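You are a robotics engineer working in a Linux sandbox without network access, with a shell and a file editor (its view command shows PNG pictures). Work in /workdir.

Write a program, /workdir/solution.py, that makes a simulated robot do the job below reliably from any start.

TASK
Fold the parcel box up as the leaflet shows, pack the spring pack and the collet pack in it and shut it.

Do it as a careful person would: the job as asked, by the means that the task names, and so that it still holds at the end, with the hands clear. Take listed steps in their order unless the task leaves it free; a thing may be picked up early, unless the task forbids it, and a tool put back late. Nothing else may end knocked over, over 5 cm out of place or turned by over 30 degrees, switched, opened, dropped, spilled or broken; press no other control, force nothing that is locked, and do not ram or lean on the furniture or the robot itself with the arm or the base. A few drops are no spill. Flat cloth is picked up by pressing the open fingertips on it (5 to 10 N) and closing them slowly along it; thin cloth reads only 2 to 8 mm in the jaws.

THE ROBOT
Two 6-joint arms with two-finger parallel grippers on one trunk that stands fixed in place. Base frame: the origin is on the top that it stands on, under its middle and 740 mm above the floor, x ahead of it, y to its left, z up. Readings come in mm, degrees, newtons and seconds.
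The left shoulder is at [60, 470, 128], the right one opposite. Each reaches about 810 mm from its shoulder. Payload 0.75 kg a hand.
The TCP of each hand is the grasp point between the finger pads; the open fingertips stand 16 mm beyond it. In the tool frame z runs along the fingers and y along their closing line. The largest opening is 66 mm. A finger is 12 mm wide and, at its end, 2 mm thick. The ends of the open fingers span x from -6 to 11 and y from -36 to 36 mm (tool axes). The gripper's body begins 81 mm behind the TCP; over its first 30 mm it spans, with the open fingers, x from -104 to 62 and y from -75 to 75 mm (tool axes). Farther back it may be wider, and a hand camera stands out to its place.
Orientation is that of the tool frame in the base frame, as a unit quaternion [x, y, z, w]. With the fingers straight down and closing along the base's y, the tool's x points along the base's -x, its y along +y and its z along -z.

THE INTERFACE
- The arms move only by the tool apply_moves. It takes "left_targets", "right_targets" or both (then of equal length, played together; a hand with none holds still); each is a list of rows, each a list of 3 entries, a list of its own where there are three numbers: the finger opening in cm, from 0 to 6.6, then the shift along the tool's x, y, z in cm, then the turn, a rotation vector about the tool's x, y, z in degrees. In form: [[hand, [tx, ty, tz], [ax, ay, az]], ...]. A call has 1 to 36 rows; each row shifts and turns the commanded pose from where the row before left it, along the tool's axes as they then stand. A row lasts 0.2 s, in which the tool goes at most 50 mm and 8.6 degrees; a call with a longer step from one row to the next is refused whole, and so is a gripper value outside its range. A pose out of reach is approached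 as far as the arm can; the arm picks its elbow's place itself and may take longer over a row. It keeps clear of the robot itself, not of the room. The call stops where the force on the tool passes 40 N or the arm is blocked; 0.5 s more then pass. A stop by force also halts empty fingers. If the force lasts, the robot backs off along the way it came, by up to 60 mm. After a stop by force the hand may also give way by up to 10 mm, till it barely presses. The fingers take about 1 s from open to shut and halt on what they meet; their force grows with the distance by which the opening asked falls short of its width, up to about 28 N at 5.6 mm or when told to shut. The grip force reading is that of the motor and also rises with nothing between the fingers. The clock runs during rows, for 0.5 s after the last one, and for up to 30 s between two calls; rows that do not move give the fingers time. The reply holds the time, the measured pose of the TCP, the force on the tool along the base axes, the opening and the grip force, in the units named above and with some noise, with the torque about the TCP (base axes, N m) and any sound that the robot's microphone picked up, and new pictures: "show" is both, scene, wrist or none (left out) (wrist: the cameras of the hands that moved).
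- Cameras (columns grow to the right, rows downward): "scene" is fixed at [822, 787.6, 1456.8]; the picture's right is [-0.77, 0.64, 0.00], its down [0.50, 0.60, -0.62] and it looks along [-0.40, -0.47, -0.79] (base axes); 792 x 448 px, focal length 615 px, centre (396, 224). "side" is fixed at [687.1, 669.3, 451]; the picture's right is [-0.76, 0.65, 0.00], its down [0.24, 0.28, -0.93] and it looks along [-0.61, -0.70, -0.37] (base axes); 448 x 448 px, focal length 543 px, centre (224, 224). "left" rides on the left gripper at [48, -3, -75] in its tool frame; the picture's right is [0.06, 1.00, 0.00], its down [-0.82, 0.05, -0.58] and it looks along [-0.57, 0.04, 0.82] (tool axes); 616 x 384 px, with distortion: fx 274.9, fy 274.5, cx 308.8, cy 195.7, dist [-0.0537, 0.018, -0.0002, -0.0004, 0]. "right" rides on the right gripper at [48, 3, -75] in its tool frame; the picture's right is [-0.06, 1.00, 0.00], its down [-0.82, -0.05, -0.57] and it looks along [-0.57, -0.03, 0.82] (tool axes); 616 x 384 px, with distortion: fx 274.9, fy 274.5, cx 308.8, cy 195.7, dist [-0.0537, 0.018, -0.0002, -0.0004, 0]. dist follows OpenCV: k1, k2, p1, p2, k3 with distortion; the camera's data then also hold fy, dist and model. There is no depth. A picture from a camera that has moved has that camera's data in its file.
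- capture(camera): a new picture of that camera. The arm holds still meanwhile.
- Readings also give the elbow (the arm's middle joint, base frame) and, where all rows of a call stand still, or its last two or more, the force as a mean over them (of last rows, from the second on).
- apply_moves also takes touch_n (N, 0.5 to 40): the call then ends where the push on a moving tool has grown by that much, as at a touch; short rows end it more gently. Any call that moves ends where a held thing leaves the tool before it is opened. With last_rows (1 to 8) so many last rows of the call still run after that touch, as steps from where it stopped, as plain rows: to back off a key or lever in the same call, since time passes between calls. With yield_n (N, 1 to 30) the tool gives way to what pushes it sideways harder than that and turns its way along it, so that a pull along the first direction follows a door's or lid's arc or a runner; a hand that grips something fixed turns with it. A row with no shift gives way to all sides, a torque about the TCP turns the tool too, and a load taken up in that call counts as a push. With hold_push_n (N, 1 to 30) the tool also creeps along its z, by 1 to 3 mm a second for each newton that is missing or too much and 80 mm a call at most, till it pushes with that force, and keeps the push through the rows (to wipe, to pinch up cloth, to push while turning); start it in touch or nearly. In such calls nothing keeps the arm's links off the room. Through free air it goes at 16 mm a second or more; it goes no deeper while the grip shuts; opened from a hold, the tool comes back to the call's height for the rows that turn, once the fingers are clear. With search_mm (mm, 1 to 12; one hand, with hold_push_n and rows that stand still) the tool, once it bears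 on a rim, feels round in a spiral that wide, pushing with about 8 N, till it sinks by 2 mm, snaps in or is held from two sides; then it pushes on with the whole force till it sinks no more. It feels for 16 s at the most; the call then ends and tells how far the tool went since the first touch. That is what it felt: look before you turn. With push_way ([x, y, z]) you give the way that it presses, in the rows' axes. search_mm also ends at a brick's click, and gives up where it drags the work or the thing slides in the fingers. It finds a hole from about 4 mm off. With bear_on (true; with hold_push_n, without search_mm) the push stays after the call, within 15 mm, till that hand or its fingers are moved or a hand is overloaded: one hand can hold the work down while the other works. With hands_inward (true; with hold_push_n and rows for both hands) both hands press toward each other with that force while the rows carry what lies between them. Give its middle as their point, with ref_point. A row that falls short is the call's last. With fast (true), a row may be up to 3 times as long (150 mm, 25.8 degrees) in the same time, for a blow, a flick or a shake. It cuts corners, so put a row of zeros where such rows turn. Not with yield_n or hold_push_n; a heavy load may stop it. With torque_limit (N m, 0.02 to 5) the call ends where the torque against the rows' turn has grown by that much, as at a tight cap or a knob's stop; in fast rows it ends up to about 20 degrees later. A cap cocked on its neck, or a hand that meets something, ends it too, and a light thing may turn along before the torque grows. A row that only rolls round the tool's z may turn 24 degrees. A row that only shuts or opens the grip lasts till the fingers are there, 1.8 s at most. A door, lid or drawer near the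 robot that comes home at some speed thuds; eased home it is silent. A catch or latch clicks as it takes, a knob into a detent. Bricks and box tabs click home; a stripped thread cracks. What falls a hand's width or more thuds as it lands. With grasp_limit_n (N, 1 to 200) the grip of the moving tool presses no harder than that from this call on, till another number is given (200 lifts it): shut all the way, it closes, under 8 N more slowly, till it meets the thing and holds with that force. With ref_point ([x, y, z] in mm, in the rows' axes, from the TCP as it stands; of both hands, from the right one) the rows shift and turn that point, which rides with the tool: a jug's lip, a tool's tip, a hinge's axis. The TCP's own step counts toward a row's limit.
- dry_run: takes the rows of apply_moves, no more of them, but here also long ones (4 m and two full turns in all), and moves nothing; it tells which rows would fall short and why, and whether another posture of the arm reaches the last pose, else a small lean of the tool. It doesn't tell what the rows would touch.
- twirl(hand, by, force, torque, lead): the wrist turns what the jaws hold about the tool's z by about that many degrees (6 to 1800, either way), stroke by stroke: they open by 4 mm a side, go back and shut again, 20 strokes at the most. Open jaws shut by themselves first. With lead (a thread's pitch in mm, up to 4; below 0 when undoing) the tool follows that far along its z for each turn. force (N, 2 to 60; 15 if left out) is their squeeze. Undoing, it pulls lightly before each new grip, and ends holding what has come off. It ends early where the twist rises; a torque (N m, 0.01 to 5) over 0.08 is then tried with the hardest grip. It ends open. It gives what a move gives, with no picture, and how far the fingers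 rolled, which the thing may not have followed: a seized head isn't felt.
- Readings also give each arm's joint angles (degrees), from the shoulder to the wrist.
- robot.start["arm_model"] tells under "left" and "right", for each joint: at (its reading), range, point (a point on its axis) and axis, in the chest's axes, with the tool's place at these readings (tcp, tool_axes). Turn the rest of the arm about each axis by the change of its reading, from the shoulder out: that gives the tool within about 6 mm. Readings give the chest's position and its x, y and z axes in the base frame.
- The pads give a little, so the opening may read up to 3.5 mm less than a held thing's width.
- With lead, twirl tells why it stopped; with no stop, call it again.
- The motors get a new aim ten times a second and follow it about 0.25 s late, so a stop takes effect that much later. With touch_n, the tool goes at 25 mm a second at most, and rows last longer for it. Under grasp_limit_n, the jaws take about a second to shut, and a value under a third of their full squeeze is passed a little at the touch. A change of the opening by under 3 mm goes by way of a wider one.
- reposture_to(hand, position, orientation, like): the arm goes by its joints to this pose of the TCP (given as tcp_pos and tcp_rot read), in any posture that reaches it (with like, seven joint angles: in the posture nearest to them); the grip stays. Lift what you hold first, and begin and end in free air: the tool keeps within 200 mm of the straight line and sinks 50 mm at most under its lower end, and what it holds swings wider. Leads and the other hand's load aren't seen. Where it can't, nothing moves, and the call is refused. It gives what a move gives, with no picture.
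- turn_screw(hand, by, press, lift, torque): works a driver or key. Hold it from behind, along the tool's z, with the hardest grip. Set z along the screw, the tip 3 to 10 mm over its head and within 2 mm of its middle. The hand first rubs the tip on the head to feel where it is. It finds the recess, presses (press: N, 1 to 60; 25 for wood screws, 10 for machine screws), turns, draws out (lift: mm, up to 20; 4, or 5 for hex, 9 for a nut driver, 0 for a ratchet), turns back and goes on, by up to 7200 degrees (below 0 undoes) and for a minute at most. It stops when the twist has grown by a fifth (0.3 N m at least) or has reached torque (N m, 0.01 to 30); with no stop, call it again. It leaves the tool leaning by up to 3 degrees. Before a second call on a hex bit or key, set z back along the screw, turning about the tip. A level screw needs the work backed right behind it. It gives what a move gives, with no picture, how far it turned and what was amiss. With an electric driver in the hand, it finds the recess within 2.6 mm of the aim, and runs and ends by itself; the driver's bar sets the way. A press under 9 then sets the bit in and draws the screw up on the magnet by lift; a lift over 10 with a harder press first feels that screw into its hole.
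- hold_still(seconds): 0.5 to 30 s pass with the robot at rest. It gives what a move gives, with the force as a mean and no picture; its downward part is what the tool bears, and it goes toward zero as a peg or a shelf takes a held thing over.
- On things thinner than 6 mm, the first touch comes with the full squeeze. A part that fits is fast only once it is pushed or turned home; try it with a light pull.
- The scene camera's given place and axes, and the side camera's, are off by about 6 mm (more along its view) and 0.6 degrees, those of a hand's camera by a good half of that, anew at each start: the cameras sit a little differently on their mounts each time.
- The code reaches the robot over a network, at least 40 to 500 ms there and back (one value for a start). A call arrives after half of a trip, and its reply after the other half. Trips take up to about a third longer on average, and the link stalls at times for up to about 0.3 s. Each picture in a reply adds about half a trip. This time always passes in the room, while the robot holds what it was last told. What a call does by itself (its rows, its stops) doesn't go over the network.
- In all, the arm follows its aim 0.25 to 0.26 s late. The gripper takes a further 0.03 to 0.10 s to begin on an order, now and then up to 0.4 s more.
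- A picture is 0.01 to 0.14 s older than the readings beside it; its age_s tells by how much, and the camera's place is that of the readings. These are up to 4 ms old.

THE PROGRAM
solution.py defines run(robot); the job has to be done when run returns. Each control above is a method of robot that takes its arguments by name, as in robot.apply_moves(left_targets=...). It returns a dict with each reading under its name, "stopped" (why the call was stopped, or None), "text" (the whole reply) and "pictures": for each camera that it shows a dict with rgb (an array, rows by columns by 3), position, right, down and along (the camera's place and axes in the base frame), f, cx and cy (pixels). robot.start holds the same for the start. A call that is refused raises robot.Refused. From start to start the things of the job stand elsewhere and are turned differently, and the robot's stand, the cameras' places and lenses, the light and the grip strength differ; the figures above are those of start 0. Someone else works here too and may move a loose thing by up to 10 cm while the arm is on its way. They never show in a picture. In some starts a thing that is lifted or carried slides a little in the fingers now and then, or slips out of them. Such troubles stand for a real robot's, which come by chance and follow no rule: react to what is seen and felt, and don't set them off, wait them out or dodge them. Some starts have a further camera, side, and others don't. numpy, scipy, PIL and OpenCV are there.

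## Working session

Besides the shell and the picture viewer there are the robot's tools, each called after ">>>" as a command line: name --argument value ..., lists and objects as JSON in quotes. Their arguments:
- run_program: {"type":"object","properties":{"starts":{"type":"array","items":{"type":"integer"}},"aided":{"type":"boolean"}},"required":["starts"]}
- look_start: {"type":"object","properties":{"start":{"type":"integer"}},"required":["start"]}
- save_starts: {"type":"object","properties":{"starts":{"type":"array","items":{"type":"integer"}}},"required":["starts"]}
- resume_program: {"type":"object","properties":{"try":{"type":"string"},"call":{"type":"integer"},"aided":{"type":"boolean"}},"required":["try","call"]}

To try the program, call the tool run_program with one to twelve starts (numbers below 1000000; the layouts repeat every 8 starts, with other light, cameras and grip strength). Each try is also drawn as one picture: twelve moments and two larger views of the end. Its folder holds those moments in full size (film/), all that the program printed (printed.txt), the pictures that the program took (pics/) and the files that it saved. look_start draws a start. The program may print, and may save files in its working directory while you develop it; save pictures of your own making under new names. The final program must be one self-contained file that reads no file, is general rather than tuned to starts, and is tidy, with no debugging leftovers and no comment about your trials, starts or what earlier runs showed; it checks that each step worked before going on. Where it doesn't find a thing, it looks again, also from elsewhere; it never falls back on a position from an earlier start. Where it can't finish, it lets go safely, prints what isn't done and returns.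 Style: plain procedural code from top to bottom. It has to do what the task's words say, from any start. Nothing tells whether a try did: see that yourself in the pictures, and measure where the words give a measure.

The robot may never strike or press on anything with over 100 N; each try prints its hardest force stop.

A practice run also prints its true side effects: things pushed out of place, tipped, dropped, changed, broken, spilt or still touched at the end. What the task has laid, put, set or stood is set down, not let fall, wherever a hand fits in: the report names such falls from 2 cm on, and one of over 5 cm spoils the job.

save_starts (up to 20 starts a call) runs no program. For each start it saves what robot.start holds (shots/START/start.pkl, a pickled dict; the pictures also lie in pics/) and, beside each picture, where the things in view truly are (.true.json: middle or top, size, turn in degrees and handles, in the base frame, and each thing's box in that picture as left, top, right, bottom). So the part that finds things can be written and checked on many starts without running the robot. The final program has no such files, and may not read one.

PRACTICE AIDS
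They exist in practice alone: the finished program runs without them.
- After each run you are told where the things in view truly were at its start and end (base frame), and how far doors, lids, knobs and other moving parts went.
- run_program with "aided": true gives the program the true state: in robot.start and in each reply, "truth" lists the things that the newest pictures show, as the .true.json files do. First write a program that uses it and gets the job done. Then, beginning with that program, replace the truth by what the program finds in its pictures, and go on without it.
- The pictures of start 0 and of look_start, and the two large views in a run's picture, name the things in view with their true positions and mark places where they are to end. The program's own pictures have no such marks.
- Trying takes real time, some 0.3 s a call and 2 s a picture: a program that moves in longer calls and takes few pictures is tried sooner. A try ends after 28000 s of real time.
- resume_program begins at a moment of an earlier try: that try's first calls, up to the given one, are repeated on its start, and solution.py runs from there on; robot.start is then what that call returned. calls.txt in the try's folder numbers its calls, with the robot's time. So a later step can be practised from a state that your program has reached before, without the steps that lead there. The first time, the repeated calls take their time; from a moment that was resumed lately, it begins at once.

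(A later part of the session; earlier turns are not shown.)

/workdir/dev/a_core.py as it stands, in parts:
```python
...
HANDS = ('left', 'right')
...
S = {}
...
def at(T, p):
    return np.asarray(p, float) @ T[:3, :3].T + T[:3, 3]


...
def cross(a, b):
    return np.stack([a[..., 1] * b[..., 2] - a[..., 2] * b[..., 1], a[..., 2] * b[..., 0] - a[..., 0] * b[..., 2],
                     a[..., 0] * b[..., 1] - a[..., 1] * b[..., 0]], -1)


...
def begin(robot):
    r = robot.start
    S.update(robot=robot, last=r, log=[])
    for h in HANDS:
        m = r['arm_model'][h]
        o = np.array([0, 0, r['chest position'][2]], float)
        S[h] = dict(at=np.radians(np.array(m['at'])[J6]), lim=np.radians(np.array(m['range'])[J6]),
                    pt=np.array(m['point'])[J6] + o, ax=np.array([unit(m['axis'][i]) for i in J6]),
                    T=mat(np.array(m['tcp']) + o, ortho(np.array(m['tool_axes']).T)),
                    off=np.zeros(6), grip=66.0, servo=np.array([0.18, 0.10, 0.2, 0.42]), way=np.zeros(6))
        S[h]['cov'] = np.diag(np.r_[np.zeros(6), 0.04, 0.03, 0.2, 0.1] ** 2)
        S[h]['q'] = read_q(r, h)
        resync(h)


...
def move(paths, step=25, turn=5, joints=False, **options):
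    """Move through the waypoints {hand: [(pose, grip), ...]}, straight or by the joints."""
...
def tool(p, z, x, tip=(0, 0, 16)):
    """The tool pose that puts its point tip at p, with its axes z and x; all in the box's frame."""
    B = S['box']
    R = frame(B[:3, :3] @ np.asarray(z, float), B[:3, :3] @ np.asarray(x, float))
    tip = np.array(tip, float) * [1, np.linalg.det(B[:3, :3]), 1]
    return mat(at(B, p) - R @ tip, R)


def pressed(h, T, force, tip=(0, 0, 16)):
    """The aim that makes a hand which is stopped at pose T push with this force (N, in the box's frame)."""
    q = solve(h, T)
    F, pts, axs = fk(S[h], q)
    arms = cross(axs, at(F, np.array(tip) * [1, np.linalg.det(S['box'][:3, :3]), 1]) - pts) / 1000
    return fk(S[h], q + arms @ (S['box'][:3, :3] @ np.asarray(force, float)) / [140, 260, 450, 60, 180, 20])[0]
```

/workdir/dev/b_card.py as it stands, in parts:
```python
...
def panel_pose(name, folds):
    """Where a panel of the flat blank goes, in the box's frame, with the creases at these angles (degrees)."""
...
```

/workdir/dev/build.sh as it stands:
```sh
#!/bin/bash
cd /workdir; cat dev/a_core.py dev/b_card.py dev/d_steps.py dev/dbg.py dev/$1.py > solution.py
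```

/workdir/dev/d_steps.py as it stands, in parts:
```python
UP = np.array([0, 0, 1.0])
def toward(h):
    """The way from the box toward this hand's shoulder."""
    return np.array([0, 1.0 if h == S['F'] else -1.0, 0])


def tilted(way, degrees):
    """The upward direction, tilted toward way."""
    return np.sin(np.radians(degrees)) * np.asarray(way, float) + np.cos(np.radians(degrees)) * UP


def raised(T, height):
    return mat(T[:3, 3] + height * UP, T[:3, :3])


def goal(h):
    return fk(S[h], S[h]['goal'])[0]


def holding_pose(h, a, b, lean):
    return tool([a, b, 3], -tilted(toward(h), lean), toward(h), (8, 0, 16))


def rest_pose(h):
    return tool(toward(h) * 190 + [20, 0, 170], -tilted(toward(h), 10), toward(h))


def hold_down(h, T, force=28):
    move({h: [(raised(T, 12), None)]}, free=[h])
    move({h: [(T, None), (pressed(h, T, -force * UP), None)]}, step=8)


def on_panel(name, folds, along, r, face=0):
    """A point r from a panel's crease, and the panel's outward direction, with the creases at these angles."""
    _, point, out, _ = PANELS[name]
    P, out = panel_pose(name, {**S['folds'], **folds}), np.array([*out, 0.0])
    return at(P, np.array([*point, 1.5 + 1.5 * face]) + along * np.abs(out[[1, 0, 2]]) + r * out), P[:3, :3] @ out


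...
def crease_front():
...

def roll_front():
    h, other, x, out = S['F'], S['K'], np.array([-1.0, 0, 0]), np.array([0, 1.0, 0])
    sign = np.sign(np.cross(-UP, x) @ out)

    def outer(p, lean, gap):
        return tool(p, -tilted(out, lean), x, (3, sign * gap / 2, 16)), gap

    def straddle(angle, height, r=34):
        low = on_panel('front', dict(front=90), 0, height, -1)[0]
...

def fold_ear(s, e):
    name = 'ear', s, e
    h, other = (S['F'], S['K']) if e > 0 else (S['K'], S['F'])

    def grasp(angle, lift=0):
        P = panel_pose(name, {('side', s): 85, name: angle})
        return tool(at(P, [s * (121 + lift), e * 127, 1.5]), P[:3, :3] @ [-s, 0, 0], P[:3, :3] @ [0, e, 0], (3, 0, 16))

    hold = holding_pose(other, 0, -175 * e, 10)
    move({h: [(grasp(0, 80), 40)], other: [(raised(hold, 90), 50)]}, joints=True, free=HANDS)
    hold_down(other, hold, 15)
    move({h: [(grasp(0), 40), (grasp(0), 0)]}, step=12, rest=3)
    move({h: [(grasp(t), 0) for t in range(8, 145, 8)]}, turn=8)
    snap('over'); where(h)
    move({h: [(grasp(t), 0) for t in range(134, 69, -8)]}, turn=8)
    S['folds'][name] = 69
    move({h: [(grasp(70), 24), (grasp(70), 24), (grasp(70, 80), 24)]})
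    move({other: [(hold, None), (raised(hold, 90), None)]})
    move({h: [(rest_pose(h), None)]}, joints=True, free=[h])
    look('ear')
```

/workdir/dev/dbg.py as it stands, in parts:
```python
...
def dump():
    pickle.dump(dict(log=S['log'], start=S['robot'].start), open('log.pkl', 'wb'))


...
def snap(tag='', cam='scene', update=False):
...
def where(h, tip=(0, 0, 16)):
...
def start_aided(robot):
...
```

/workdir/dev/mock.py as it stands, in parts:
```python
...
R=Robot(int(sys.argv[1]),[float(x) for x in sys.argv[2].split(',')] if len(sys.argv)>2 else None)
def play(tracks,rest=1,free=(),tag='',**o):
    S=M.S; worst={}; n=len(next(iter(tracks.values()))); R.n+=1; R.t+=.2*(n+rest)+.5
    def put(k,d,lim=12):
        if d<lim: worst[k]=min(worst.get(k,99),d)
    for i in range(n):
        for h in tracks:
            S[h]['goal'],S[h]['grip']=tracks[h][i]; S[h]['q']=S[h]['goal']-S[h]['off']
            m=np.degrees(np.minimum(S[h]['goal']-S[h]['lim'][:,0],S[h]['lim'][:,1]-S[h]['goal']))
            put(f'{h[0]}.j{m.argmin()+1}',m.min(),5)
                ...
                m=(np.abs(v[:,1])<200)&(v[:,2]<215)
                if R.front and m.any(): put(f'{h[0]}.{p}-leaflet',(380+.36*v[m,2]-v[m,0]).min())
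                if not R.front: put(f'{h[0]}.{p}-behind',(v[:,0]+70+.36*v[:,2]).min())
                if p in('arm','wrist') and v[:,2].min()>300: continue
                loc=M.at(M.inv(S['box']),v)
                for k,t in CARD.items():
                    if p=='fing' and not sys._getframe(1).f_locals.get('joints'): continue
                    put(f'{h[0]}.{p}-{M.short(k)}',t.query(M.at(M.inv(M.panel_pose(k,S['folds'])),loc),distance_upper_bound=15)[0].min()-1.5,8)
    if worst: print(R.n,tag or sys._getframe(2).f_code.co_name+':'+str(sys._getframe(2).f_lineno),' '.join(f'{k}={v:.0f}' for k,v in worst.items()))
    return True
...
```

>>> resume_program --try "018_start2" --call 91 --aided true

```text
start 2: the program ran to its end; ended at 263 s after 25 calls; force stops 0; side effects: none; picture: runs/020_start2/film.png
truly, at the start (base frame, mm): parcel box middle [190.0, -6.0, 2.0], turned 177.0 degrees; spring pack middle [42.0, 240.0, 9.0], turned -176.0 degrees; parcel box inside top [190.0, -8.0, 3.0], turned 177.0 degrees; collet pack middle [198.0, 307.0, 9.0], turned -153.0 degrees; parcel box left lid wing middle [284.0, -257.0, 2.0], turned to 0.0 degrees (shut 90.0, open 0.0); parcel box lid flap middle [170.0, -360.0, 2.0], turned to 0.0 degrees (shut 90.0, open 0.0); parcel box inner wall middle [201.0, 176.0, 2.0], turned to -0.0 degrees (shut 90.0, open 0.0); parcel box lid middle [176.0, -247.0, 2.0], turned to 0.0 degrees (shut 90.0, open 0.0); parcel box wall top middle [199.0, 147.0, 2.0], turned to -0.0 degrees (shut 90.0, open 0.0); parcel box left front ear middle [315.0, 110.0, 2.0], turned to -0.0 degrees (shut 90.0, open 0.0); parcel box front wall middle [197.0, 117.0, 2.0], turned to -0.0 degrees (shut 90.0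, open 0.0); parcel box left back ear middle [301.0, -135.0, 2.0], turned to 0.0 degrees (shut 90.0, open 0.0); parcel box right front ear middle [79.0, 123.0, 2.0], turned to -0.0 degrees (shut 90.0, open 0.0); parcel box right lid wing middle [68.0, -244.0, 2.0], turned to 0.0 degrees (shut 90.0, open 0.0)
truly, at the end (base frame, mm): parcel box middle [222.0, -23.0, 2.0], turned 180.0 degrees; spring pack middle [42.0, 240.0, 9.0], turned -176.0 degrees; parcel box inside top [222.0, -25.0, 3.0], turned 180.0 degrees; collet pack middle [198.0, 307.0, 9.0], turned -153.0 degrees; parcel box inner wall middle [223.0, 135.0, 40.0], turned to 1.3 degrees (shut 90.0, open 0.0); parcel box wall top middle [223.0, 127.0, 11.0], turned to 66.1 degrees (shut 90.0, open 0.0); parcel box left front ear middle [296.0, 76.0, 36.0], turned to 76.0 degrees (shut 90.0, open 0.0); parcel box left back ear middle [296.0, -127.0, 36.0], turned to 69.7 degrees (shut 90.0, open 0.0); parcel box front wall middle [223.0, 100.0, 5.0], turned to 6.8 degrees (shut 90.0, open 0.0); parcel box lid middle [220.0, -265.0, 2.0], turned to 0.1 degrees (shut 90.0, open 0.0); parcel box right front ear middle [147.0, 79.0, 37.0], turned to 73.3 degrees (shut 90.0, open 0.0); parcel box back wall middle [221.0, -147.0, 2.0], turned to -0.1 degrees (shut 90.0, open 0.0); parcel box right back ear middle [145.0, -126.0, 37.0], turned to 70.2 degrees (shut 90.0, open 0.0); parcel box left lid wing middle [328.0, -269.0, 2.0], turned to 0.2 degrees (shut 90.0, open 0.0); parcel box right lid wing middle [112.0, -267.0, 2.0], turned to 0.2 degrees (shut 90.0, open 0.0); parcel box lid flap middle [219.0, -378.0, 2.0], turned to 0.0 degrees (shut 90.0, open 0.0)
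truly, parts that move: parcel box left lid wing turns from 90 (shut) to 0 (open) degrees: 0 at the start, 0 to 0.2 on the way, 0.2 at the end; parcel box lid flap turns from 90 (shut) to 0 (open) degrees: 0 at the start, 0 to 0 on the way, 0 at the end; parcel box inner wall turns from 90 (shut) to 0 (open) degrees: -0 at the start, -0 to 14.4 on the way, 1.3 at the end; parcel box lid turns from 90 (shut) to 0 (open) degrees: 0 at the start, -0.1 to 0.1 on the way, 0.1 at the end; parcel box wall top turns from 90 (shut) to 0 (open) degrees: -0 at the start, -0.1 to 126 on the way, 66.1 at the end; parcel box left front ear turns from 90 (shut) to 0 (open) degrees: -0 at the start, -0 to 84.6 on the way, 76 at the end; parcel box front wall turns from 90 (shut) to 0 (open) degrees: -0 at the start, -0.5 to 28.4 on the way, 6.8 at the end; parcel box left back ear turns from 90 (shut) to 0 (open) degrees: 0 at the start, 0 to 69.7 on the way, 69.7 at the end
[1] start (221.8,-22.2,-0.6)  e++=70 e+-=70 e-+=71 e--=70 s+=71 s-=68
[11] lifted (221.8,-22.2,-0.6)  front=12 inner=14 top=38
[13] off (221.8,-22.2,-0.6)  front=4 inner=1 top=16
[15] swept (221.8,-22.2,-0.6)  front=28 inner=12 top=45
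[18] held (222.2,-29.0,-0.6)  front=21 inner=8 top=50
   l at[  3.6 147.2  62. ] off[ 0.6  1.8 -0.1] F[ 1.7 -3.4  0.1] g1.7
[20] over (222.2,-10.4,-0.8)  e++=85 e-+=85 front=6 inner=11 top=126
   l at[  3.1 129.1  32.1] off[ 0.1 -3.6  3.9] F[-4.5 11.3  2.7] g1.7
[25] creased (222.0,-23.3,-0.6)  e++=76 e-+=73 inner=1 top=66
```

```bash
cd /workdir; python3 dev/film.py last scene 1 30 1 3 0.8; python3 - <<'E'
import pickle
D=pickle.load(open('runs/020_start2/log.pkl','rb'))
for t in D['log'][-1]['r']['truth']: print(t)
E
```

```text
runs/020_start2 9
{'name': 'parcel box', 'centre': [222.0, -23.0, 2.0], 'size': [183.0, 193.0, 3.0], 'yaw': 180.0, 'tilt': 0, 'foot_top_z': [0.0, 3.0]}
{'name': 'spring pack', 'centre': [42.0, 240.0, 9.0], 'size': [110.0, 45.0, 18.0], 'yaw': -176.0, 'tilt': 0, 'foot_top_z': [0.0, 18.0]}
{'name': 'parcel box inside', 'top': [222.0, -25.0, 3.0], 'size': [156.0, 156.0], 'yaw': 180.0}
{'name': 'collet pack', 'centre': [198.0, 307.0, 9.0], 'size': [75.0, 45.0, 18.0], 'yaw': -153.0, 'tilt': 0, 'foot_top_z': [0.0, 18.0]}
{'name': 'parcel box inner wall', 'centre': [223.0, 135.0, 40.0], 'handles': [[224.0, 140.0, 57.0]], 'moves': 'turns', 'axis': [1.0, -0.01, 0.0], 'pivot': [223.0, 128.0, 14.0], 'now': 1.3, 'shut_open': [90.0, 0.0]}
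{'name': 'parcel box wall top', 'centre': [223.0, 127.0, 11.0], 'moves': 'turns', 'axis': [1.0, -0.01, 0.0], 'pivot': [223.0, 126.0, 8.0], 'now': 66.1, 'shut_open': [90.0, 0.0]}
{'name': 'parcel box left front ear', 'centre': [296.0, 76.0, 36.0], 'handles': [[272.0, 82.0, 33.0]], 'moves': 'turns', 'axis': [0.33, 0.0, 0.94], 'pivot': [323.0, 69.0, 27.0], 'now': 76.0, 'shut_open': [90.0, 0.0]}
{'name': 'parcel box left back ear', 'centre': [296.0, -127.0, 36.0], 'handles': [[272.0, -135.0, 33.0]], 'moves': 'turns', 'axis': [-0.33, 0.0, -0.94], 'pivot': [322.0, -117.0, 27.0], 'now': 69.7, 'shut_open': [90.0, 0.0]}
{'name': 'parcel box front wall', 'centre': [223.0, 100.0, 5.0], 'moves': 'turns', 'axis': [1.0, -0.01, 0.0], 'pivot': [223.0, 73.0, 2.0], 'now': 6.8, 'shut_open': [90.0, 0.0]}
{'name': 'parcel box lid', 'centre': [220.0, -265.0, 2.0], 'moves': 'turns', 'axis': [-1.0, 0.01, 0.0], 'pivot': [221.0, -173.0, 2.0], 'now': 0.1, 'shut_open': [90.0, 0.0]}
{'name': 'parcel box right front ear', 'centre': [147.0, 79.0, 37.0], 'handles': [[169.0, 85.0, 41.0]], 'moves': 'turns', 'axis': [0.39, 0.0, -0.92], 'pivot': [121.0, 71.0, 27.0], 'now': 73.3, 'shut_open': [90.0, 0.0]}
{'name': 'parcel box back wall', 'centre': [221.0, -147.0, 2.0], 'moves': 'turns', 'axis': [-1.0, 0.01, 0.0], 'pivot': [221.0, -120.0, 2.0], 'now': -0.1, 'shut_open': [90.0, 0.0]}
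{'name': 'parcel box right back ear', 'centre': [145.0, -126.0, 37.0], 'handles': [[166.0, -134.0, 41.0]], 'moves': 'turns', 'axis': [-0.39, 0.0, 0.92], 'pivot': [119.0, -116.0, 27.0], 'now': 70.2, 'shut_open': [90.0, 0.0]}
{'name': 'parcel box left lid wing', 'centre': [328.0, -269.0, 2.0], 'handles': [[344.0, -281.0, 2.0]], 'moves': 'turns', 'axis': [-0.01, -1.0, 0.0], 'pivot': [307.0, -265.0, 2.0], 'now': 0.2, 'shut_open': [90.0, 0.0]}
{'name': 'parcel box right lid wing', 'centre': [112.0, -267.0, 2.0], 'handles': [[96.0, -279.0, 2.0]], 'moves': 'turns', 'axis': [0.01, 1.0, 0.0], 'pivot': [133.0, -264.0, 2.0], 'now': 0.2, 'shut_open': [90.0, 0.0]}
{'name': 'parcel box lid flap', 'centre': [219.0, -378.0, 2.0], 'handles': [[219.0, -393.0, 2.0]], 'moves': 'turns', 'axis': [-1.0, 0.01, 0.0], 'pivot': [219.0, -356.0, 2.0], 'now': 0.0, 'shut_open': [90.0, 0.0]}
```

View /workdir/runs/020_start2/film.png

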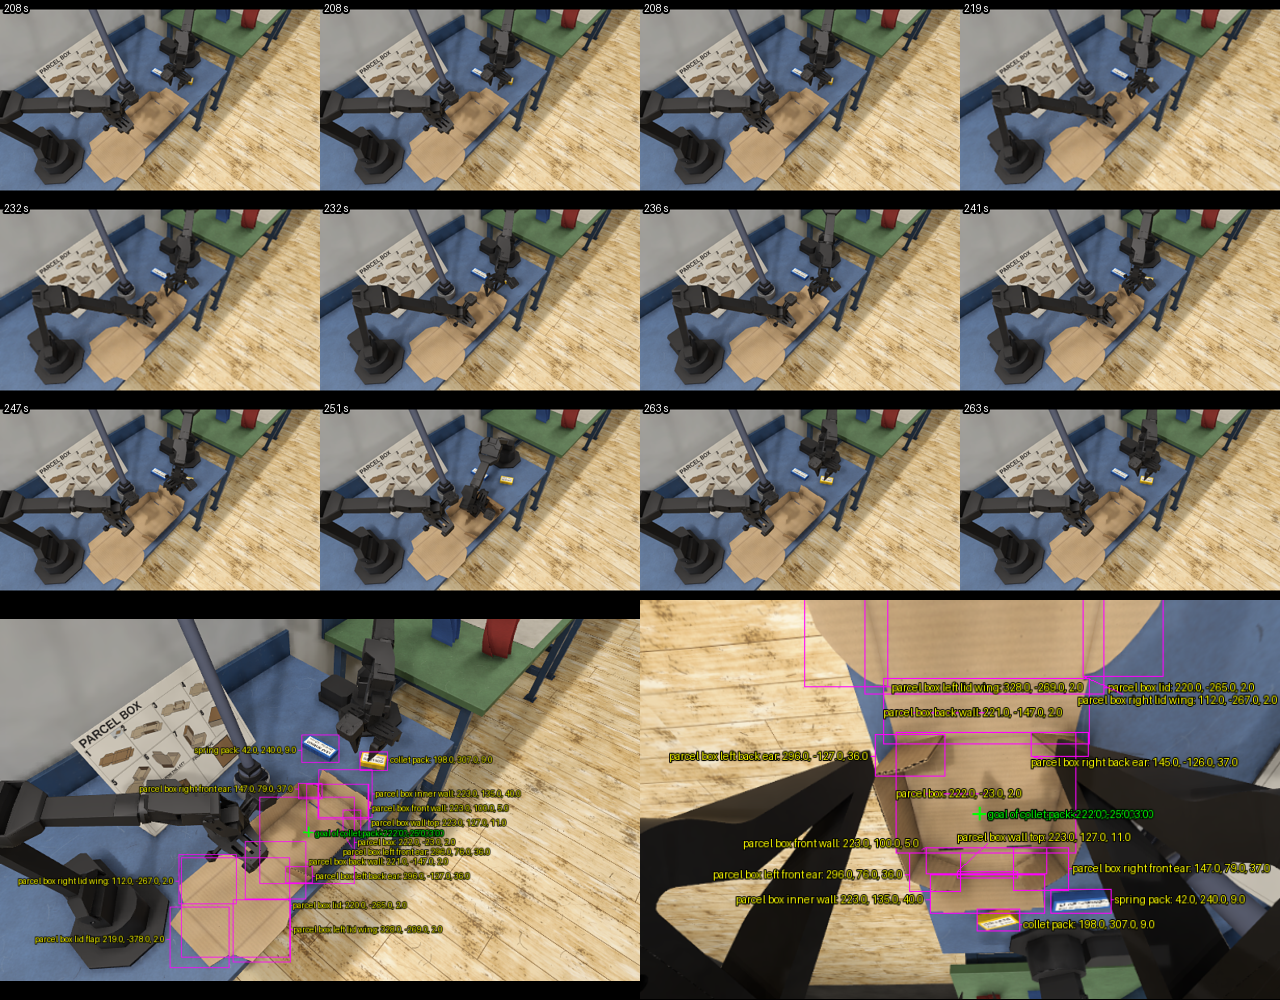

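```bash
cd /workdir; tail -3 runs/020_start2/calls.txt; cat > dev/exp4.py <<'E'


def run(robot):
    start_aided(robot)
    try:
        move({k: [(raised(goal(k), 20), None), (rest_pose(k), 66)] for k in HANDS}, joints=True, free=HANDS)
        if S['folds']['top'] < 10:
            crease_front()
        roll_front()
    finally:
        dump()
E
dev/build.sh exp4
```

```text
114 258.4 s apply_moves
115 263.0 s apply_moves
116 263.1 s capture
```

>>> resume_program --try "020_start2" --call 116 --aided true

```text
start 2: the program ran to its end; ended at 303 s after 28 calls; force stops 1, the hardest at 51 N; side effects: none; picture: runs/021_start2/film.png
truly, at the start (base frame, mm): parcel box middle [190.0, -6.0, 2.0], turned 177.0 degrees; spring pack middle [42.0, 240.0, 9.0], turned -176.0 degrees; parcel box inside top [190.0, -8.0, 3.0], turned 177.0 degrees; collet pack middle [198.0, 307.0, 9.0], turned -153.0 degrees; parcel box left lid wing middle [284.0, -257.0, 2.0], turned to 0.0 degrees (shut 90.0, open 0.0); parcel box lid flap middle [170.0, -360.0, 2.0], turned to 0.0 degrees (shut 90.0, open 0.0); parcel box inner wall middle [201.0, 176.0, 2.0], turned to -0.0 degrees (shut 90.0, open 0.0); parcel box lid middle [176.0, -247.0, 2.0], turned to 0.0 degrees (shut 90.0, open 0.0); parcel box wall top middle [199.0, 147.0, 2.0], turned to -0.0 degrees (shut 90.0, open 0.0); parcel box left front ear middle [315.0, 110.0, 2.0], turned to -0.0 degrees (shut 90.0, open 0.0); parcel box front wall middle [197.0, 117.0, 2.0], turned to -0.0 degrees (shut 90.0, open 0.0); parcel box left back ear middle [301.0, -135.0, 2.0], turned to 0.0 degrees (shut 90.0, open 0.0); parcel box right front ear middle [79.0, 123.0, 2.0], turned to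 -0.0 degrees (shut 90.0, open 0.0); parcel box right lid wing middle [68.0, -244.0, 2.0], turned to 0.0 degrees (shut 90.0, open 0.0)
truly, at the end (base frame, mm): parcel box middle [219.0, -52.0, 2.0], turned -180.0 degrees; spring pack middle [42.0, 240.0, 9.0], turned -176.0 degrees; parcel box inside top [219.0, -54.0, 3.0], turned -180.0 degrees; collet pack middle [198.0, 307.0, 9.0], turned -153.0 degrees; parcel box inner wall middle [219.0, 58.0, 72.0], turned to 1.6 degrees (shut 90.0, open 0.0); parcel box wall top middle [219.0, 74.0, 47.0], turned to 67.0 degrees (shut 90.0, open 0.0); parcel box left back ear middle [293.0, -156.0, 35.0], turned to 69.7 degrees (shut 90.0, open 0.0); parcel box front wall middle [219.0, 60.0, 23.0], turned to 53.9 degrees (shut 90.0, open 0.0); parcel box left front ear middle [292.0, 48.0, 36.0], turned to 76.1 degrees (shut 90.0, open 0.0); parcel box right back ear middle [143.0, -156.0, 36.0], turned to 70.2 degrees (shut 90.0, open 0.0); parcel box right front ear middle [144.0, 48.0, 37.0], turned to 74.8 degrees (shut 90.0, open 0.0); parcel box back wall middle [219.0, -176.0, 2.0], turned to 0.0 degrees (shut 90.0, open 0.0); parcel box lid middle [219.0, -294.0, 2.0], turned to -0.0 degrees (shut 90.0, open 0.0); parcel box left lid wing middle [327.0, -297.0, 2.0], turned to 0.2 degrees (shut 90.0, open 0.0); parcel box right lid wing middle [112.0, -297.0, 2.0], turned to 0.2 degrees (shut 90.0, open 0.0); parcel box left side middle [319.0, -52.0, 27.0], turned to 71.3 degrees (shut 90.0, open 0.0)
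truly, parts that move: parcel box left lid wing turns from 90 (shut) to 0 (open) degrees: 0 at the start, 0 to 0.2 on the way, 0.2 at the end; parcel box lid flap turns from 90 (shut) to 0 (open) degrees: 0 at the start, 0 to 0 on the way, 0 at the end; parcel box inner wall turns from 90 (shut) to 0 (open) degrees: -0 at the start, -0.4 to 14.4 on the way, 1.6 at the end; parcel box lid turns from 90 (shut) to 0 (open) degrees: 0 at the start, -0.3 to 0.1 on the way, -0 at the end; parcel box wall top turns from 90 (shut) to 0 (open) degrees: -0 at the start, -0.1 to 126 on the way, 67 at the end; parcel box left front ear turns from 90 (shut) to 0 (open) degrees: -0 at the start, -0 to 127.8 on the way, 76.1 at the end; parcel box front wall turns from 90 (shut) to 0 (open) degrees: -0 at the start, -0.5 to 96.1 on the way, 53.9 at the end; parcel box left back ear turns from 90 (shut) to 0 (open) degrees: 0 at the start, 0 to 69.7 on the way, 69.7 at the end
[1] start (222.0,-23.3,-0.6)  e++=76 e+-=70 e-+=73 e--=70 front=7 top=66
[8] front45 (222.2,-23.4,-0.5)  front=41 s+=71 s-=67
   l at[  0.7 130.9  28.8] off[ 0.7  2.1 -2.8] F[ 6.7 -5.4 -5.3] g65.9
[10] front65 (222.2,-23.4,-0.5)  front=58
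   l at[  0.9 120.1  37.7] off[ 0.9  3.5 -3.1] F[ 0.1  2.6 -2.6] g65.9
[12] front95 (222.2,-23.4,-0.5)  e++=107 e-+=108 front=90 s+=69 top=51
   l at[ 1.3 96.7 44.3] off[ 1.3  2.5 -1.2] F[-3.  10.1  2.2] g65.9
[14] roll45 (222.2,-23.4,-0.5)  e++=100 e-+=102 front=88 top=47
   l at[ 4.4 85.  66.5] off[1.4 0.5 0.8] F[0.1 1.5 4.8] g49.1
[16] roll70 (222.2,-23.4,-0.5)  e++=111 e-+=113 front=91 s+=72 s-=69 top=59
   l at[ 4.8 79.8 60.2] off[1.8 0.2 1.8] F[-2.8  7.   2.5] g47.7
[18] roll90 (222.2,-23.6,-0.5)  e++=121 e-+=124 front=94 inner=3 s+=76 s-=74 top=65
   l at[ 5.  74.6 57. ] off[ 2.  -3.3  6.8] F[-2.9  6.1  5.3] g46.3
[20] roll115 (222.2,-23.6,-0.5)  e++=126 e-+=129 front=96 inner=7 s+=78 s-=76
   l at[ 5.  73.9 58.1] off[ 2.  -4.8 18.3] F[-5.2 13.8 15.4] g39.7
[22] roll140 (222.2,-23.6,-0.5)  e++=128 e-+=131
   l at[ 5.6 72.2 59.6] off[  2.6 -10.4  29.5] F[-5.8 13.5 24.8] g31.0
[24] shut (222.2,-23.6,-0.5)  e++=114 e-+=117 front=80 inner=2 s+=83 s-=82 top=89
   l at[ 5.7 83.4 58.5] off[ 2.7 -9.8 37. ] F[-7.9 22.  29.8] g0.2
STOP  stopped in row 1 (left hand): the force on the tool passed its limit at 51 N (the readings are from after the stop) (hand on the other arm); the commanded pose is now the measured one []
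[28] front (219.2,-52.3,0.1)  e++=76 e-+=75 front=54 s+=71 top=67
```

```bash
cd /workdir; python3 dev/film.py last side 1 30 1 3 0.7
```

```text
runs/021_start2 9
```

View /workdir/m.png

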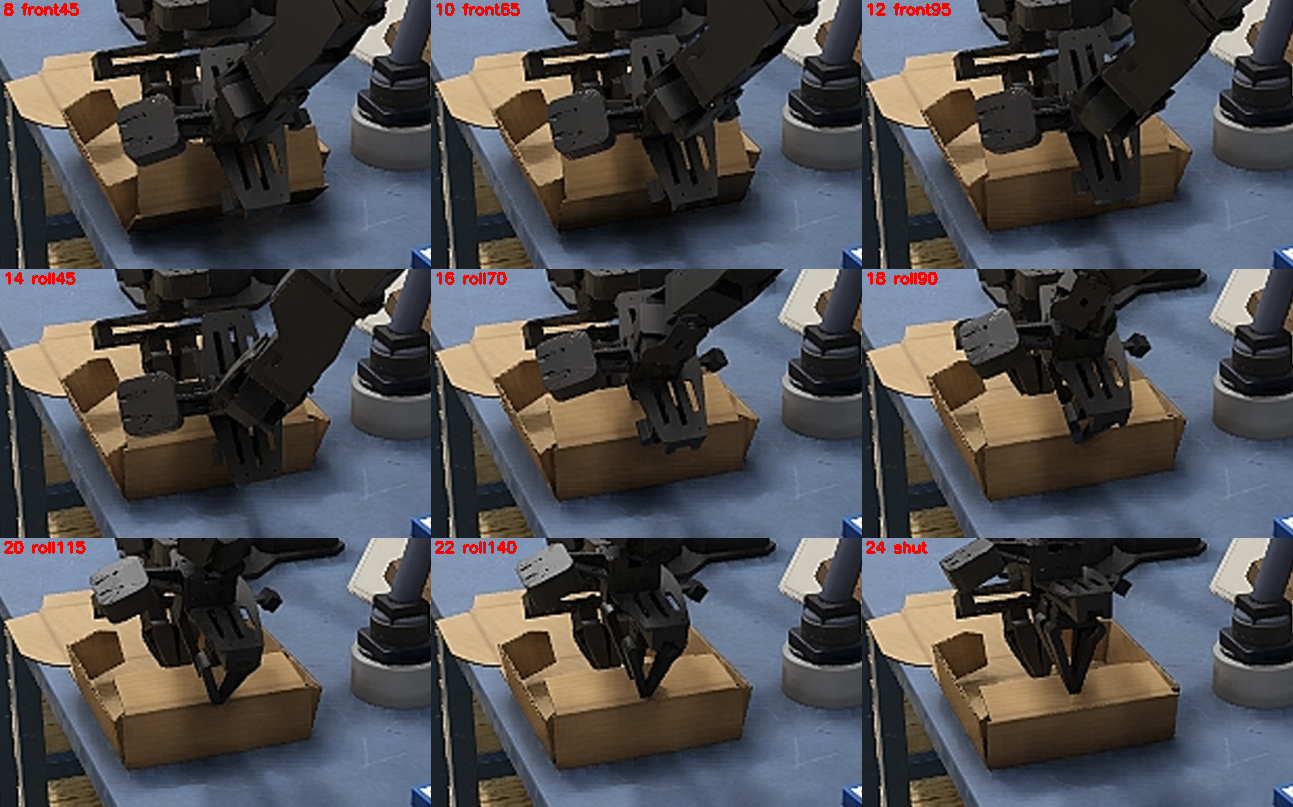

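```bash
cd /workdir; tail -2 runs/021_start2/calls.txt; python3 - <<'E'
import pickle,numpy as np
s=pickle.load(open('shots/2/start.pkl','rb'))
print(s['arm_model']['right']['range'])
t=open('dev/mock.py').read()
t=t.replace("def play(tracks","""import os
for kv in os.environ.get('FOLDS','').split():
    k,v=kv.split('=')
    for n in M.PANELS:
        if n==k or n[0]==k: R.folds[n]=float(v)
def play(tracks""")
t=t.replace("    if worst: print","    if os.environ.get('Q'): print(R.n,*[(h[0],np.degrees(S[h]['goal']).round()) for h in tracks])\n    if worst: print")
open('dev/mock.py','w').write(t)
E
cat > dev/exp5.py <<'E'


def run(robot):
    start_aided(robot)
    try:
        move({k: [(raised(goal(k), 20), None), (rest_pose(k), 66)] for k in HANDS}, joints=True, free=HANDS)
        h = S['K']
        bar = lambda z, lean=90: tool([0, -105, z], -tilted([0, -1, 0], lean), [0, -1, -1], (22, 0, -88))
        move({h: [(bar(170, 50), 66), (bar(100), 66)]}, joints=True, free=[h])
        move({h: [(bar(80), 66)]}, free=[h])
        for z in (72, 66, 61, 56, 51, 46, 41):
            move({h: [(bar(z), 66)]}, rest=2)
            snap(f'bar{z}', 'side'); where(h, (22, 0, -88))
        snap('bar')
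        snap('bar', h)
    finally:
        dump()
E
dev/build.sh exp5; Q=1 FOLDS="side=70 ear=70 front=54 top=67" python3 dev/mock.py 2 222,-25,180;  Q=1 FOLDS="side=70 ear=70 front=54 top=67" python3 dev/mock.py 7 222,25,0
```

```text
143 302.7 s apply_moves
144 302.8 s capture
[[-175.0, 175.0], [-104.0, 70.0], [0.0, 0.0], [2.0, 178.0], [-175.0, 175.0], [-105.0, 126.0], [-175.0, 175.0]]
1 ('l', array([ 56.,  -6., 106.,   6.,  72., -36.])) ('r', array([ 50., -13., 113.,   7.,  73., -42.]))
2 ('r', array([  55.,   19.,  136.,  142.,   70., -165.]))
3 ('r', array([  55.,   23.,  136.,  143.,   73., -167.]))
4 ('r', array([  55.,   25.,  136.,  143.,   74., -168.]))
4 run:598 r.rail-e+-=5 r.rail-e--=5
5 ('r', array([  55.,   26.,  136.,  143.,   75., -169.]))
5 run:598 r.rail-e+-=0 r.rail-e--=0
6 ('r', array([  55.,   27.,  135.,  143.,   76., -170.]))
6 run:598 r.rail-e+-=0 r.rail-e--=0
7 ('r', array([  55.,   28.,  135.,  143.,   76., -170.]))
7 run:598 r.j6=5 r.rail-e+-=0 r.rail-e--=0
8 ('r', array([  55.,   29.,  135.,  144.,   77., -171.]))
8 run:598 r.j6=4 r.rail-e+-=-1 r.rail-e--=-0 r.cam-table=11
9 ('r', array([  55.,   30.,  135.,  144.,   78., -171.]))
9 run:598 r.j6=4 r.rail-e+-=-1 r.rail-e--=-1 r.cam-table=6 r.cam-base=3 r.cam-back=3
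10 ('r', array([  55.,   31.,  135.,  144.,   78., -172.]))
10 run:598 r.j6=3 r.rail-e+-=-0 r.rail-e--=-0 r.cam-table=1 r.cam-base=-1 r.cam-back=-1
calls 10 time 18
1 ('l', array([ 50., -13., 113.,   7.,  73., -42.])) ('r', array([ 56.,  -6., 106.,   6.,  72., -36.]))
2 ('l', array([  55.,   18.,  136.,  142.,   70., -165.]))
3 ('l', array([  55.,   23.,  136.,  143.,   73., -167.]))
4 ('l', array([  55.,   24.,  136.,  143.,   74., -168.]))
4 run:598 l.rail-e+-=5 l.rail-e--=5
5 ('l', array([  55.,   26.,  136.,  143.,   75., -169.]))
5 run:598 l.rail-e+-=0 l.rail-e--=0
6 ('l', array([  55.,   27.,  135.,  143.,   76., -170.]))
6 run:598 l.rail-e+-=0 l.rail-e--=0
7 ('l', array([  55.,   28.,  135.,  143.,   76., -170.]))
7 run:598 l.j6=5 l.rail-e+-=0 l.rail-e--=0
8 ('l', array([  55.,   29.,  135.,  144.,   77., -171.]))
8 run:598 l.j6=4 l.rail-e+-=-1 l.rail-e--=-0 l.cam-table=11
9 ('l', array([  55.,   30.,  135.,  144.,   78., -171.]))
9 run:598 l.j6=4 l.rail-e+-=-1 l.rail-e--=-1 l.cam-table=6 l.cam-base=3 l.cam-back=3
10 ('l', array([  55.,   31.,  135.,  144.,   78., -172.]))
10 run:598 l.j6=3 l.rail-e+-=-0 l.rail-e--=-0 l.cam-table=1 l.cam-base=-1 l.cam-back=-1
calls 10 time 18
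```

```bash
cd /workdir; sed -i 's/lean=90/lean=82/; s/(72, 66, 61, 56, 51, 46, 41)/(72, 66, 61, 56, 51, 46)/' dev/exp5.py; dev/build.sh exp5; Q=1 FOLDS="side=70 ear=70 front=54 top=67" python3 dev/mock.py 2 219,-52,180 | tail -4
```

```text
8 run:598 r.rail-e+-=-0 r.rail-e--=-0 r.cam-table=9 r.cam-base=6 r.cam-back=6
9 ('r', array([  52.,   25.,  140.,  140.,   70., -170.]))
9 run:598 r.j6=5 r.rail-e+-=-0 r.rail-e--=-0 r.cam-table=4 r.cam-base=2 r.cam-back=2
calls 9 time 17
```

>>> resume_program --try "021_start2" --call 144 --aided true

```text
start 2: the program ran to its end; ended at 318 s after 18 calls; force stops 1, the hardest at 51 N; side effects: spares parcel right back ear is still touched; spares parcel left back ear is still touched; picture: runs/022_start2/film.png
truly, at the start (base frame, mm): parcel box middle [190.0, -6.0, 2.0], turned 177.0 degrees; spring pack middle [42.0, 240.0, 9.0], turned -176.0 degrees; parcel box inside top [190.0, -8.0, 3.0], turned 177.0 degrees; collet pack middle [198.0, 307.0, 9.0], turned -153.0 degrees; parcel box left lid wing middle [284.0, -257.0, 2.0], turned to 0.0 degrees (shut 90.0, open 0.0); parcel box lid flap middle [170.0, -360.0, 2.0], turned to 0.0 degrees (shut 90.0, open 0.0); parcel box inner wall middle [201.0, 176.0, 2.0], turned to -0.0 degrees (shut 90.0, open 0.0); parcel box lid middle [176.0, -247.0, 2.0], turned to 0.0 degrees (shut 90.0, open 0.0); parcel box wall top middle [199.0, 147.0, 2.0], turned to -0.0 degrees (shut 90.0, open 0.0); parcel box left front ear middle [315.0, 110.0, 2.0], turned to -0.0 degrees (shut 90.0, open 0.0); parcel box front wall middle [197.0, 117.0, 2.0], turned to -0.0 degrees (shut 90.0, open 0.0); parcel box left back ear middle [301.0, -135.0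, 2.0], turned to 0.0 degrees (shut 90.0, open 0.0); parcel box right front ear middle [79.0, 123.0, 2.0], turned to -0.0 degrees (shut 90.0, open 0.0); parcel box right lid wing middle [68.0, -244.0, 2.0], turned to 0.0 degrees (shut 90.0, open 0.0)
truly, at the end (base frame, mm): parcel box middle [218.0, -51.0, 1.0], turned -180.0 degrees; spring pack middle [42.0, 240.0, 9.0], turned -176.0 degrees; parcel box inside top [218.0, -53.0, 3.0], turned -180.0 degrees; collet pack middle [198.0, 307.0, 9.0], turned -153.0 degrees; parcel box left side middle [319.0, -51.0, 26.0], turned to 68.8 degrees (shut 90.0, open 0.0); parcel box right side middle [118.0, -52.0, 27.0], turned to 70.2 degrees (shut 90.0, open 0.0); parcel box left back ear middle [293.0, -153.0, 36.0], turned to 72.8 degrees (shut 90.0, open 0.0); parcel box inner wall middle [218.0, 59.0, 72.0], turned to 1.5 degrees (shut 90.0, open 0.0); parcel box right back ear middle [144.0, -153.0, 36.0], turned to 73.0 degrees (shut 90.0, open 0.0); parcel box back wall middle [219.0, -175.0, 1.0], turned to 0.1 degrees (shut 90.0, open 0.0); parcel box front wall middle [218.0, 61.0, 23.0], turned to 53.9 degrees (shut 90.0, open 0.0); parcel box left front ear middle [293.0, 49.0, 37.0], turned to 76.1 degrees (shut 90.0, open 0.0); parcel box wall top middle [218.0, 75.0, 47.0], turned to 67.0 degrees (shut 90.0, open 0.0); parcel box right front ear middle [144.0, 49.0, 36.0], turned to 74.8 degrees (shut 90.0, open 0.0); parcel box lid middle [219.0, -293.0, 2.0], turned to -0.1 degrees (shut 90.0, open 0.0); parcel box left lid wing middle [327.0, -296.0, 2.0], turned to 0.2 degrees (shut 90.0, open 0.0)
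truly, parts that move: parcel box left lid wing turns from 90 (shut) to 0 (open) degrees: 0 at the start, 0 to 0.2 on the way, 0.2 at the end; parcel box lid flap turns from 90 (shut) to 0 (open) degrees: 0 at the start, 0 to 0 on the way, 0 at the end; parcel box inner wall turns from 90 (shut) to 0 (open) degrees: -0 at the start, -0.4 to 8 on the way, 1.5 at the end; parcel box lid turns from 90 (shut) to 0 (open) degrees: 0 at the start, -0.3 to 0.1 on the way, -0.1 at the end; parcel box wall top turns from 90 (shut) to 0 (open) degrees: -0 at the start, -0 to 91.2 on the way, 67 at the end; parcel box left front ear turns from 90 (shut) to 0 (open) degrees: -0 at the start, -0 to 127.8 on the way, 76.1 at the end; parcel box front wall turns from 90 (shut) to 0 (open) degrees: -0 at the start, -0 to 96.1 on the way, 53.9 at the end; parcel box left back ear turns from 90 (shut) to 0 (open) degrees: 0 at the start, 0 to 72.8 on the way, 72.8 at the end
[1] start (219.2,-52.3,0.1)  e++=76 e+-=70 e-+=75 e--=70 front=54 inner=2 s+=71 top=67
[6] bar72 (219.2,-52.2,-0.0)  s-=68
   r at[   1.2 -105.6   71.5] off[ 1.2 -0.6 -0.5] F[-1.6 -1.   4.9] g65.6
[8] bar66 (219.2,-52.2,-0.0) 
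   r at[   1.3 -105.8   65.9] off[ 1.3 -0.8 -0.1] F[-1.1 -2.4  3.9] g65.6
[10] bar61 (219.2,-52.2,-0.0) 
   r at[   1.9 -104.6   61.3] off[1.9 0.4 0.3] F[-2.3 -3.2  3.8] g65.6
[12] bar56 (218.2,-51.8,-0.0) 
   r at[   2.4 -103.2   59.5] off[2.4 1.8 3.5] F[-2.8 -4.5 10.8] g65.6
[14] bar51 (218.2,-51.8,-0.0)  e+-=72 e--=72 s-=69
   r at[   3.4 -101.6   60.1] off[3.4 3.4 9.1] F[-4.3 -8.3 18.9] g65.6
[16] bar46 (218.2,-51.4,0.1)  s+=69
   r at[   4.6 -100.6   60.2] off[ 4.6  4.4 14.2] F[ -4.3 -10.2  26.7] g65.6
[17] bar (218.2,-51.4,0.1) 
[18] bar (218.4,-51.4,0.3)
```

```bash
cd /workdir
python3 - <<'E'
s=open('dev/d_steps.py').read()
i=s.index('def roll_front'); j=s.index('def fold_ear')
s=s[:i]+'''def two_tips(outer, inner, a=0):
    """The pose and opening that put the fingertips at these places (b, z), across the front wall."""
    d = np.subtract(outer, inner)
    return tool([a, *np.add(outer, inner) / 2], [0, d[1], -d[0]], [-1, 0, 0], (3, 0, 16)), np.linalg.norm(d) - 2


def on_roof(front, top, d, above=0):
    return at(panel_pose('top', dict(front=front, top=top)), [0, 149.6 + d, -above])[1:]


def push_side(h, s, b=-55):
    name, x = ('side', s), toward(h)
    tip = (3, np.sign(np.cross(-UP, x)[0]) * s * 25, 16)

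    def finger(angle, off=0):
        p = on_panel(name, {name: angle}, b, 38, -1)[0]
        return tool(p + [s * off, 0, 0], -tilted([s, 0, 0], 100 - angle), x, tip)

    move({h: [(raised(finger(70, 10), 70), 50)]}, joints=True, free=[h])
    move({h: [(finger(70, 10), 50)]}, free=[h])
    move({h: [(finger(80), 50), (finger(92), 50), (pressed(h, finger(92), [-5 * s, 0, 0], tip), 50)]}, step=4, rest=3)
    snap('pushed', 'side'); where(h, tip)
    move({h: [(finger(90), 50), (finger(80, 8), 50), (raised(finger(80, 8), 70), 50)]}, step=8)
    snap('left', 'side')


def roll_front():
    h, other = S['F'], S['K']
    front, top = S['folds']['front'], S['folds']['top']
    tip = (3, np.sign(np.cross(-UP, [-1, 0, 0])[1]) * 18, 16)

    def roof(front, top, above=0, force=0):
        T, gap = two_tips(on_roof(front, top, 4, above), on_roof(front, top, 40, above))
        return pressed(h, T, force * tilted([0, 1, 0], 90 - front) * -1, tip) if force else T, gap

    hold = holding_pose(other, 0, -45, 30)
    move({h: [roof(front, top, 50)], other: [(raised(hold, 90), 0)]}, joints=True, free=HANDS)
    hold_down(other, hold)
    move({h: [roof(front, top, 10)]}, free=[h])
    for t0, t1 in ((0, 0.5), (0.5, 1)):
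        move({h: [roof(front + t * (90 - front), top + t * (83 - top), 0, 4 + 12 * t) for t in np.linspace(t0, t1, 4)]}, step=5, turn=3)
        snap('roof', 'side'); where(h, tip)
    S['folds'].update(front=90, top=85)
    move({other: [(hold, 0), (raised(hold, 110), 0)]})
    snap('alone', 'side'); where(h, tip)
    for s in (-1, 1):
        push_side(other, s)
    return
    move({other: [(raised(hold, 90), 0)]}, joints=True, free=[other])
    hold_down(other, hold)


'''+s[j:]
open('dev/d_steps.py','w').write(s)
E
cat > dev/exp5.py <<'E'


def run(robot):
    start_aided(robot)
    try:
        move({k: [(raised(goal(k), 20), None), (rest_pose(k), 66)] for k in HANDS}, joints=True, free=HANDS)
        roll_front()
    finally:
        dump()
E
dev/build.sh exp5; FOLDS="side=70 ear=70 front=54 top=67" python3 dev/mock.py 2 219,-52,180;  FOLDS="side=70 ear=70 front=54 top=67" python3 dev/mock.py 7 222,25,0
```

```text
7 roll_front:486 l.rail-r.big=9
8 roll_front:489 l.rail-r.big=9
9 push_side:464 r.big-mast=6
10 push_side:465 r.big-mast=6
11 push_side:466 l.cam-r.big=7
12 push_side:468 l.cam-r.big=10
13 push_side:464 l.motor-r.big=1 l.wrist-r.big=4 l.rail-r.rail=8 l.big-r.big=2
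15 push_side:466 l.big-r.big=8
16 push_side:468 l.big-r.big=8
calls 16 time 42
7 roll_front:486 l.big-r.rail=9
8 roll_front:489 l.big-r.rail=9
9 push_side:464 l.big-mast=9
10 push_side:465 l.big-mast=9
11 push_side:466 l.big-r.cam=7
12 push_side:468 l.big-r.cam=10
13 push_side:464 l.big-r.motor=1 l.big-r.wrist=4 l.big-r.arm=12 l.rail-r.rail=8 l.big-r.big=2 l.rail-leaflet=6
14 push_side:465 l.rail-leaflet=-19 l.motor-leaflet=8 l.wrist-leaflet=1 l.fing-leaflet=10 l.arm-leaflet=12
15 push_side:466 l.rail-leaflet=-13 l.wrist-leaflet=10 l.big-r.big=8
16 push_side:468 l.big-r.big=8
calls 16 time 42
```

```bash
cd /workdir; python3 - <<'E'
s=open('dev/d_steps.py').read()
i=s.index('def push_side'); j=s.index('def roll_front')
s=s[:i]+'''def push_side(h, s, b=-40):
    x = toward(h)
    tip = (3, np.sign(np.cross(-UP, x)[0]) * s * 30, 16)

    def finger(a, z=36):
        return tool([s * a, b, z], -tilted(x, 28) - [0.12 * s, 0, 0], x, tip)

    move({h: [(finger(118, 100), 60)]}, joints=True, free=[h])
    move({h: [(finger(118), 60)]}, free=[h])
    move({h: [(finger(92), 60), (pressed(h, finger(91.5), [-5 * s, 0, 0], tip), 60)]}, step=5, rest=3)
    snap('pushed', 'side'); where(h, tip)
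    move({h: [(finger(95), 60), (finger(112), 60), (finger(112, 100), 60)]}, step=10)
    snap('left', 'side')


'''+s[j:]
s=s.replace("hold = holding_pose(other, 0, -45, 30)","hold = holding_pose(other, 0, -52, 30)")
open('dev/d_steps.py','w').write(s)
E
dev/build.sh exp5; FOLDS="side=70 ear=70 front=54 top=67" python3 dev/mock.py 2 219,-52,180;  FOLDS="side=70 ear=70 front=54 top=67" python3 dev/mock.py 7 222,25,0
```

```text
calls 16 time 38
calls 16 time 38
```

>>> resume_program --try "021_start2" --call 144 --aided true

```text
start 2: the program ran to its end; ended at 342 s after 24 calls; force stops 0; side effects: spares parcel roll is still touched; spares parcel inner is still touched; picture: runs/023_start2/film.png
truly, at the start (base frame, mm): parcel box middle [190.0, -6.0, 2.0], turned 177.0 degrees; spring pack middle [42.0, 240.0, 9.0], turned -176.0 degrees; parcel box inside top [190.0, -8.0, 3.0], turned 177.0 degrees; collet pack middle [198.0, 307.0, 9.0], turned -153.0 degrees; parcel box left lid wing middle [284.0, -257.0, 2.0], turned to 0.0 degrees (shut 90.0, open 0.0); parcel box lid flap middle [170.0, -360.0, 2.0], turned to 0.0 degrees (shut 90.0, open 0.0); parcel box inner wall middle [201.0, 176.0, 2.0], turned to -0.0 degrees (shut 90.0, open 0.0); parcel box lid middle [176.0, -247.0, 2.0], turned to 0.0 degrees (shut 90.0, open 0.0); parcel box wall top middle [199.0, 147.0, 2.0], turned to -0.0 degrees (shut 90.0, open 0.0); parcel box left front ear middle [315.0, 110.0, 2.0], turned to -0.0 degrees (shut 90.0, open 0.0); parcel box front wall middle [197.0, 117.0, 2.0], turned to -0.0 degrees (shut 90.0, open 0.0); parcel box left back ear middle [301.0, -135.0, 2.0], turned to 0.0 degrees (shut 90.0, open 0.0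); parcel box right front ear middle [79.0, 123.0, 2.0], turned to -0.0 degrees (shut 90.0, open 0.0); parcel box right lid wing middle [68.0, -244.0, 2.0], turned to 0.0 degrees (shut 90.0, open 0.0)
truly, at the end (base frame, mm): parcel box middle [218.0, -52.0, 2.0], turned 180.0 degrees; spring pack middle [42.0, 240.0, 9.0], turned -176.0 degrees; parcel box inside top [218.0, -54.0, 3.0], turned 180.0 degrees; collet pack middle [198.0, 307.0, 9.0], turned -153.0 degrees; parcel box inner wall middle [219.0, 11.0, 58.0], turned to 2.6 degrees (shut 90.0, open 0.0); parcel box wall top middle [219.0, 40.0, 55.0], turned to 80.5 degrees (shut 90.0, open 0.0); parcel box front wall middle [219.0, 44.0, 28.0], turned to 90.7 degrees (shut 90.0, open 0.0); parcel box left front ear middle [283.0, 36.0, 29.0], turned to 98.7 degrees (shut 90.0, open 0.0); parcel box right front ear middle [151.0, 27.0, 30.0], turned to 118.9 degrees (shut 90.0, open 0.0); parcel box left side middle [311.0, -53.0, 28.0], turned to 87.5 degrees (shut 90.0, open 0.0); parcel box left back ear middle [283.0, -156.0, 29.0], turned to 69.7 degrees (shut 90.0, open 0.0); parcel box right side middle [124.0, -51.0, 28.0], turned to 84.8 degrees (shut 90.0, open 0.0); parcel box back wall middle [218.0, -175.0, 2.0], turned to -0.0 degrees (shut 90.0, open 0.0); parcel box right back ear middle [151.0, -155.0, 30.0], turned to 70.2 degrees (shut 90.0, open 0.0); parcel box left lid wing middle [325.0, -298.0, 2.0], turned to 0.2 degrees (shut 90.0, open 0.0); parcel box lid middle [217.0, -293.0, 2.0], turned to -0.0 degrees (shut 90.0, open 0.0)
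truly, parts that move: parcel box left lid wing turns from 90 (shut) to 0 (open) degrees: 0 at the start, 0 to 0.2 on the way, 0.2 at the end; parcel box lid flap turns from 90 (shut) to 0 (open) degrees: 0 at the start, 0 to 0 on the way, 0 at the end; parcel box inner wall turns from 90 (shut) to 0 (open) degrees: -0 at the start, -0 to 4 on the way, 2.6 at the end; parcel box lid turns from 90 (shut) to 0 (open) degrees: 0 at the start, -0.1 to 0 on the way, -0 at the end; parcel box wall top turns from 90 (shut) to 0 (open) degrees: -0 at the start, -0 to 80.5 on the way, 80.5 at the end; parcel box left front ear turns from 90 (shut) to 0 (open) degrees: -0 at the start, -0 to 132.3 on the way, 98.7 at the end; parcel box front wall turns from 90 (shut) to 0 (open) degrees: -0 at the start, -0 to 93.7 on the way, 90.7 at the end; parcel box left back ear turns from 90 (shut) to 0 (open) degrees: 0 at the start, 0 to 69.7 on the way, 69.7 at the end
[1] start (219.2,-52.3,0.1)  e++=76 e+-=70 e-+=75 e--=70 front=54 inner=2 s+=71 top=67
[8] roof (218.8,-52.2,-0.0)  e++=93 e-+=94 front=73 s-=68 top=72
   l at[ -0.8 110.1  55.1] off[ 2.  -2.8  8.2] F[-1.2  8.1  7.6] g33.9
[10] roof (218.8,-52.2,-0.0)  e++=131 e-+=134 front=94 inner=4 s+=80 s-=79 top=74
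   l at[-0.3 91.  56.9] off[ 1.4 -7.2 16.1] F[-0.7  3.8 10.5] g34.8
[12] alone (218.8,-51.8,-0.0) 
   l at[-0.3 90.9 56.3] off[ 1.5 -7.4 15.5] F[-1.2  2.4 11. ] g34.7
[16] pushed (221.4,-51.2,0.8)  e-+=122 s+=82 s-=84 top=78
   r at[-91.5 -40.   35.3] off[-5.7  0.5 -1.2] F[-7.6 -5.9  4. ] g60.6
[18] left (221.4,-51.2,0.8) 
[22] pushed (218.6,-51.8,-0.3)  e++=103 e-+=119 front=91 s+=87 top=80
   r at[ 94.6 -41.7  36.9] off[10.4 -4.3  2.3] F[11.5  1.7 -2.3] g60.5
[24] left (218.4,-52.2,-0.5)  e++=99
```

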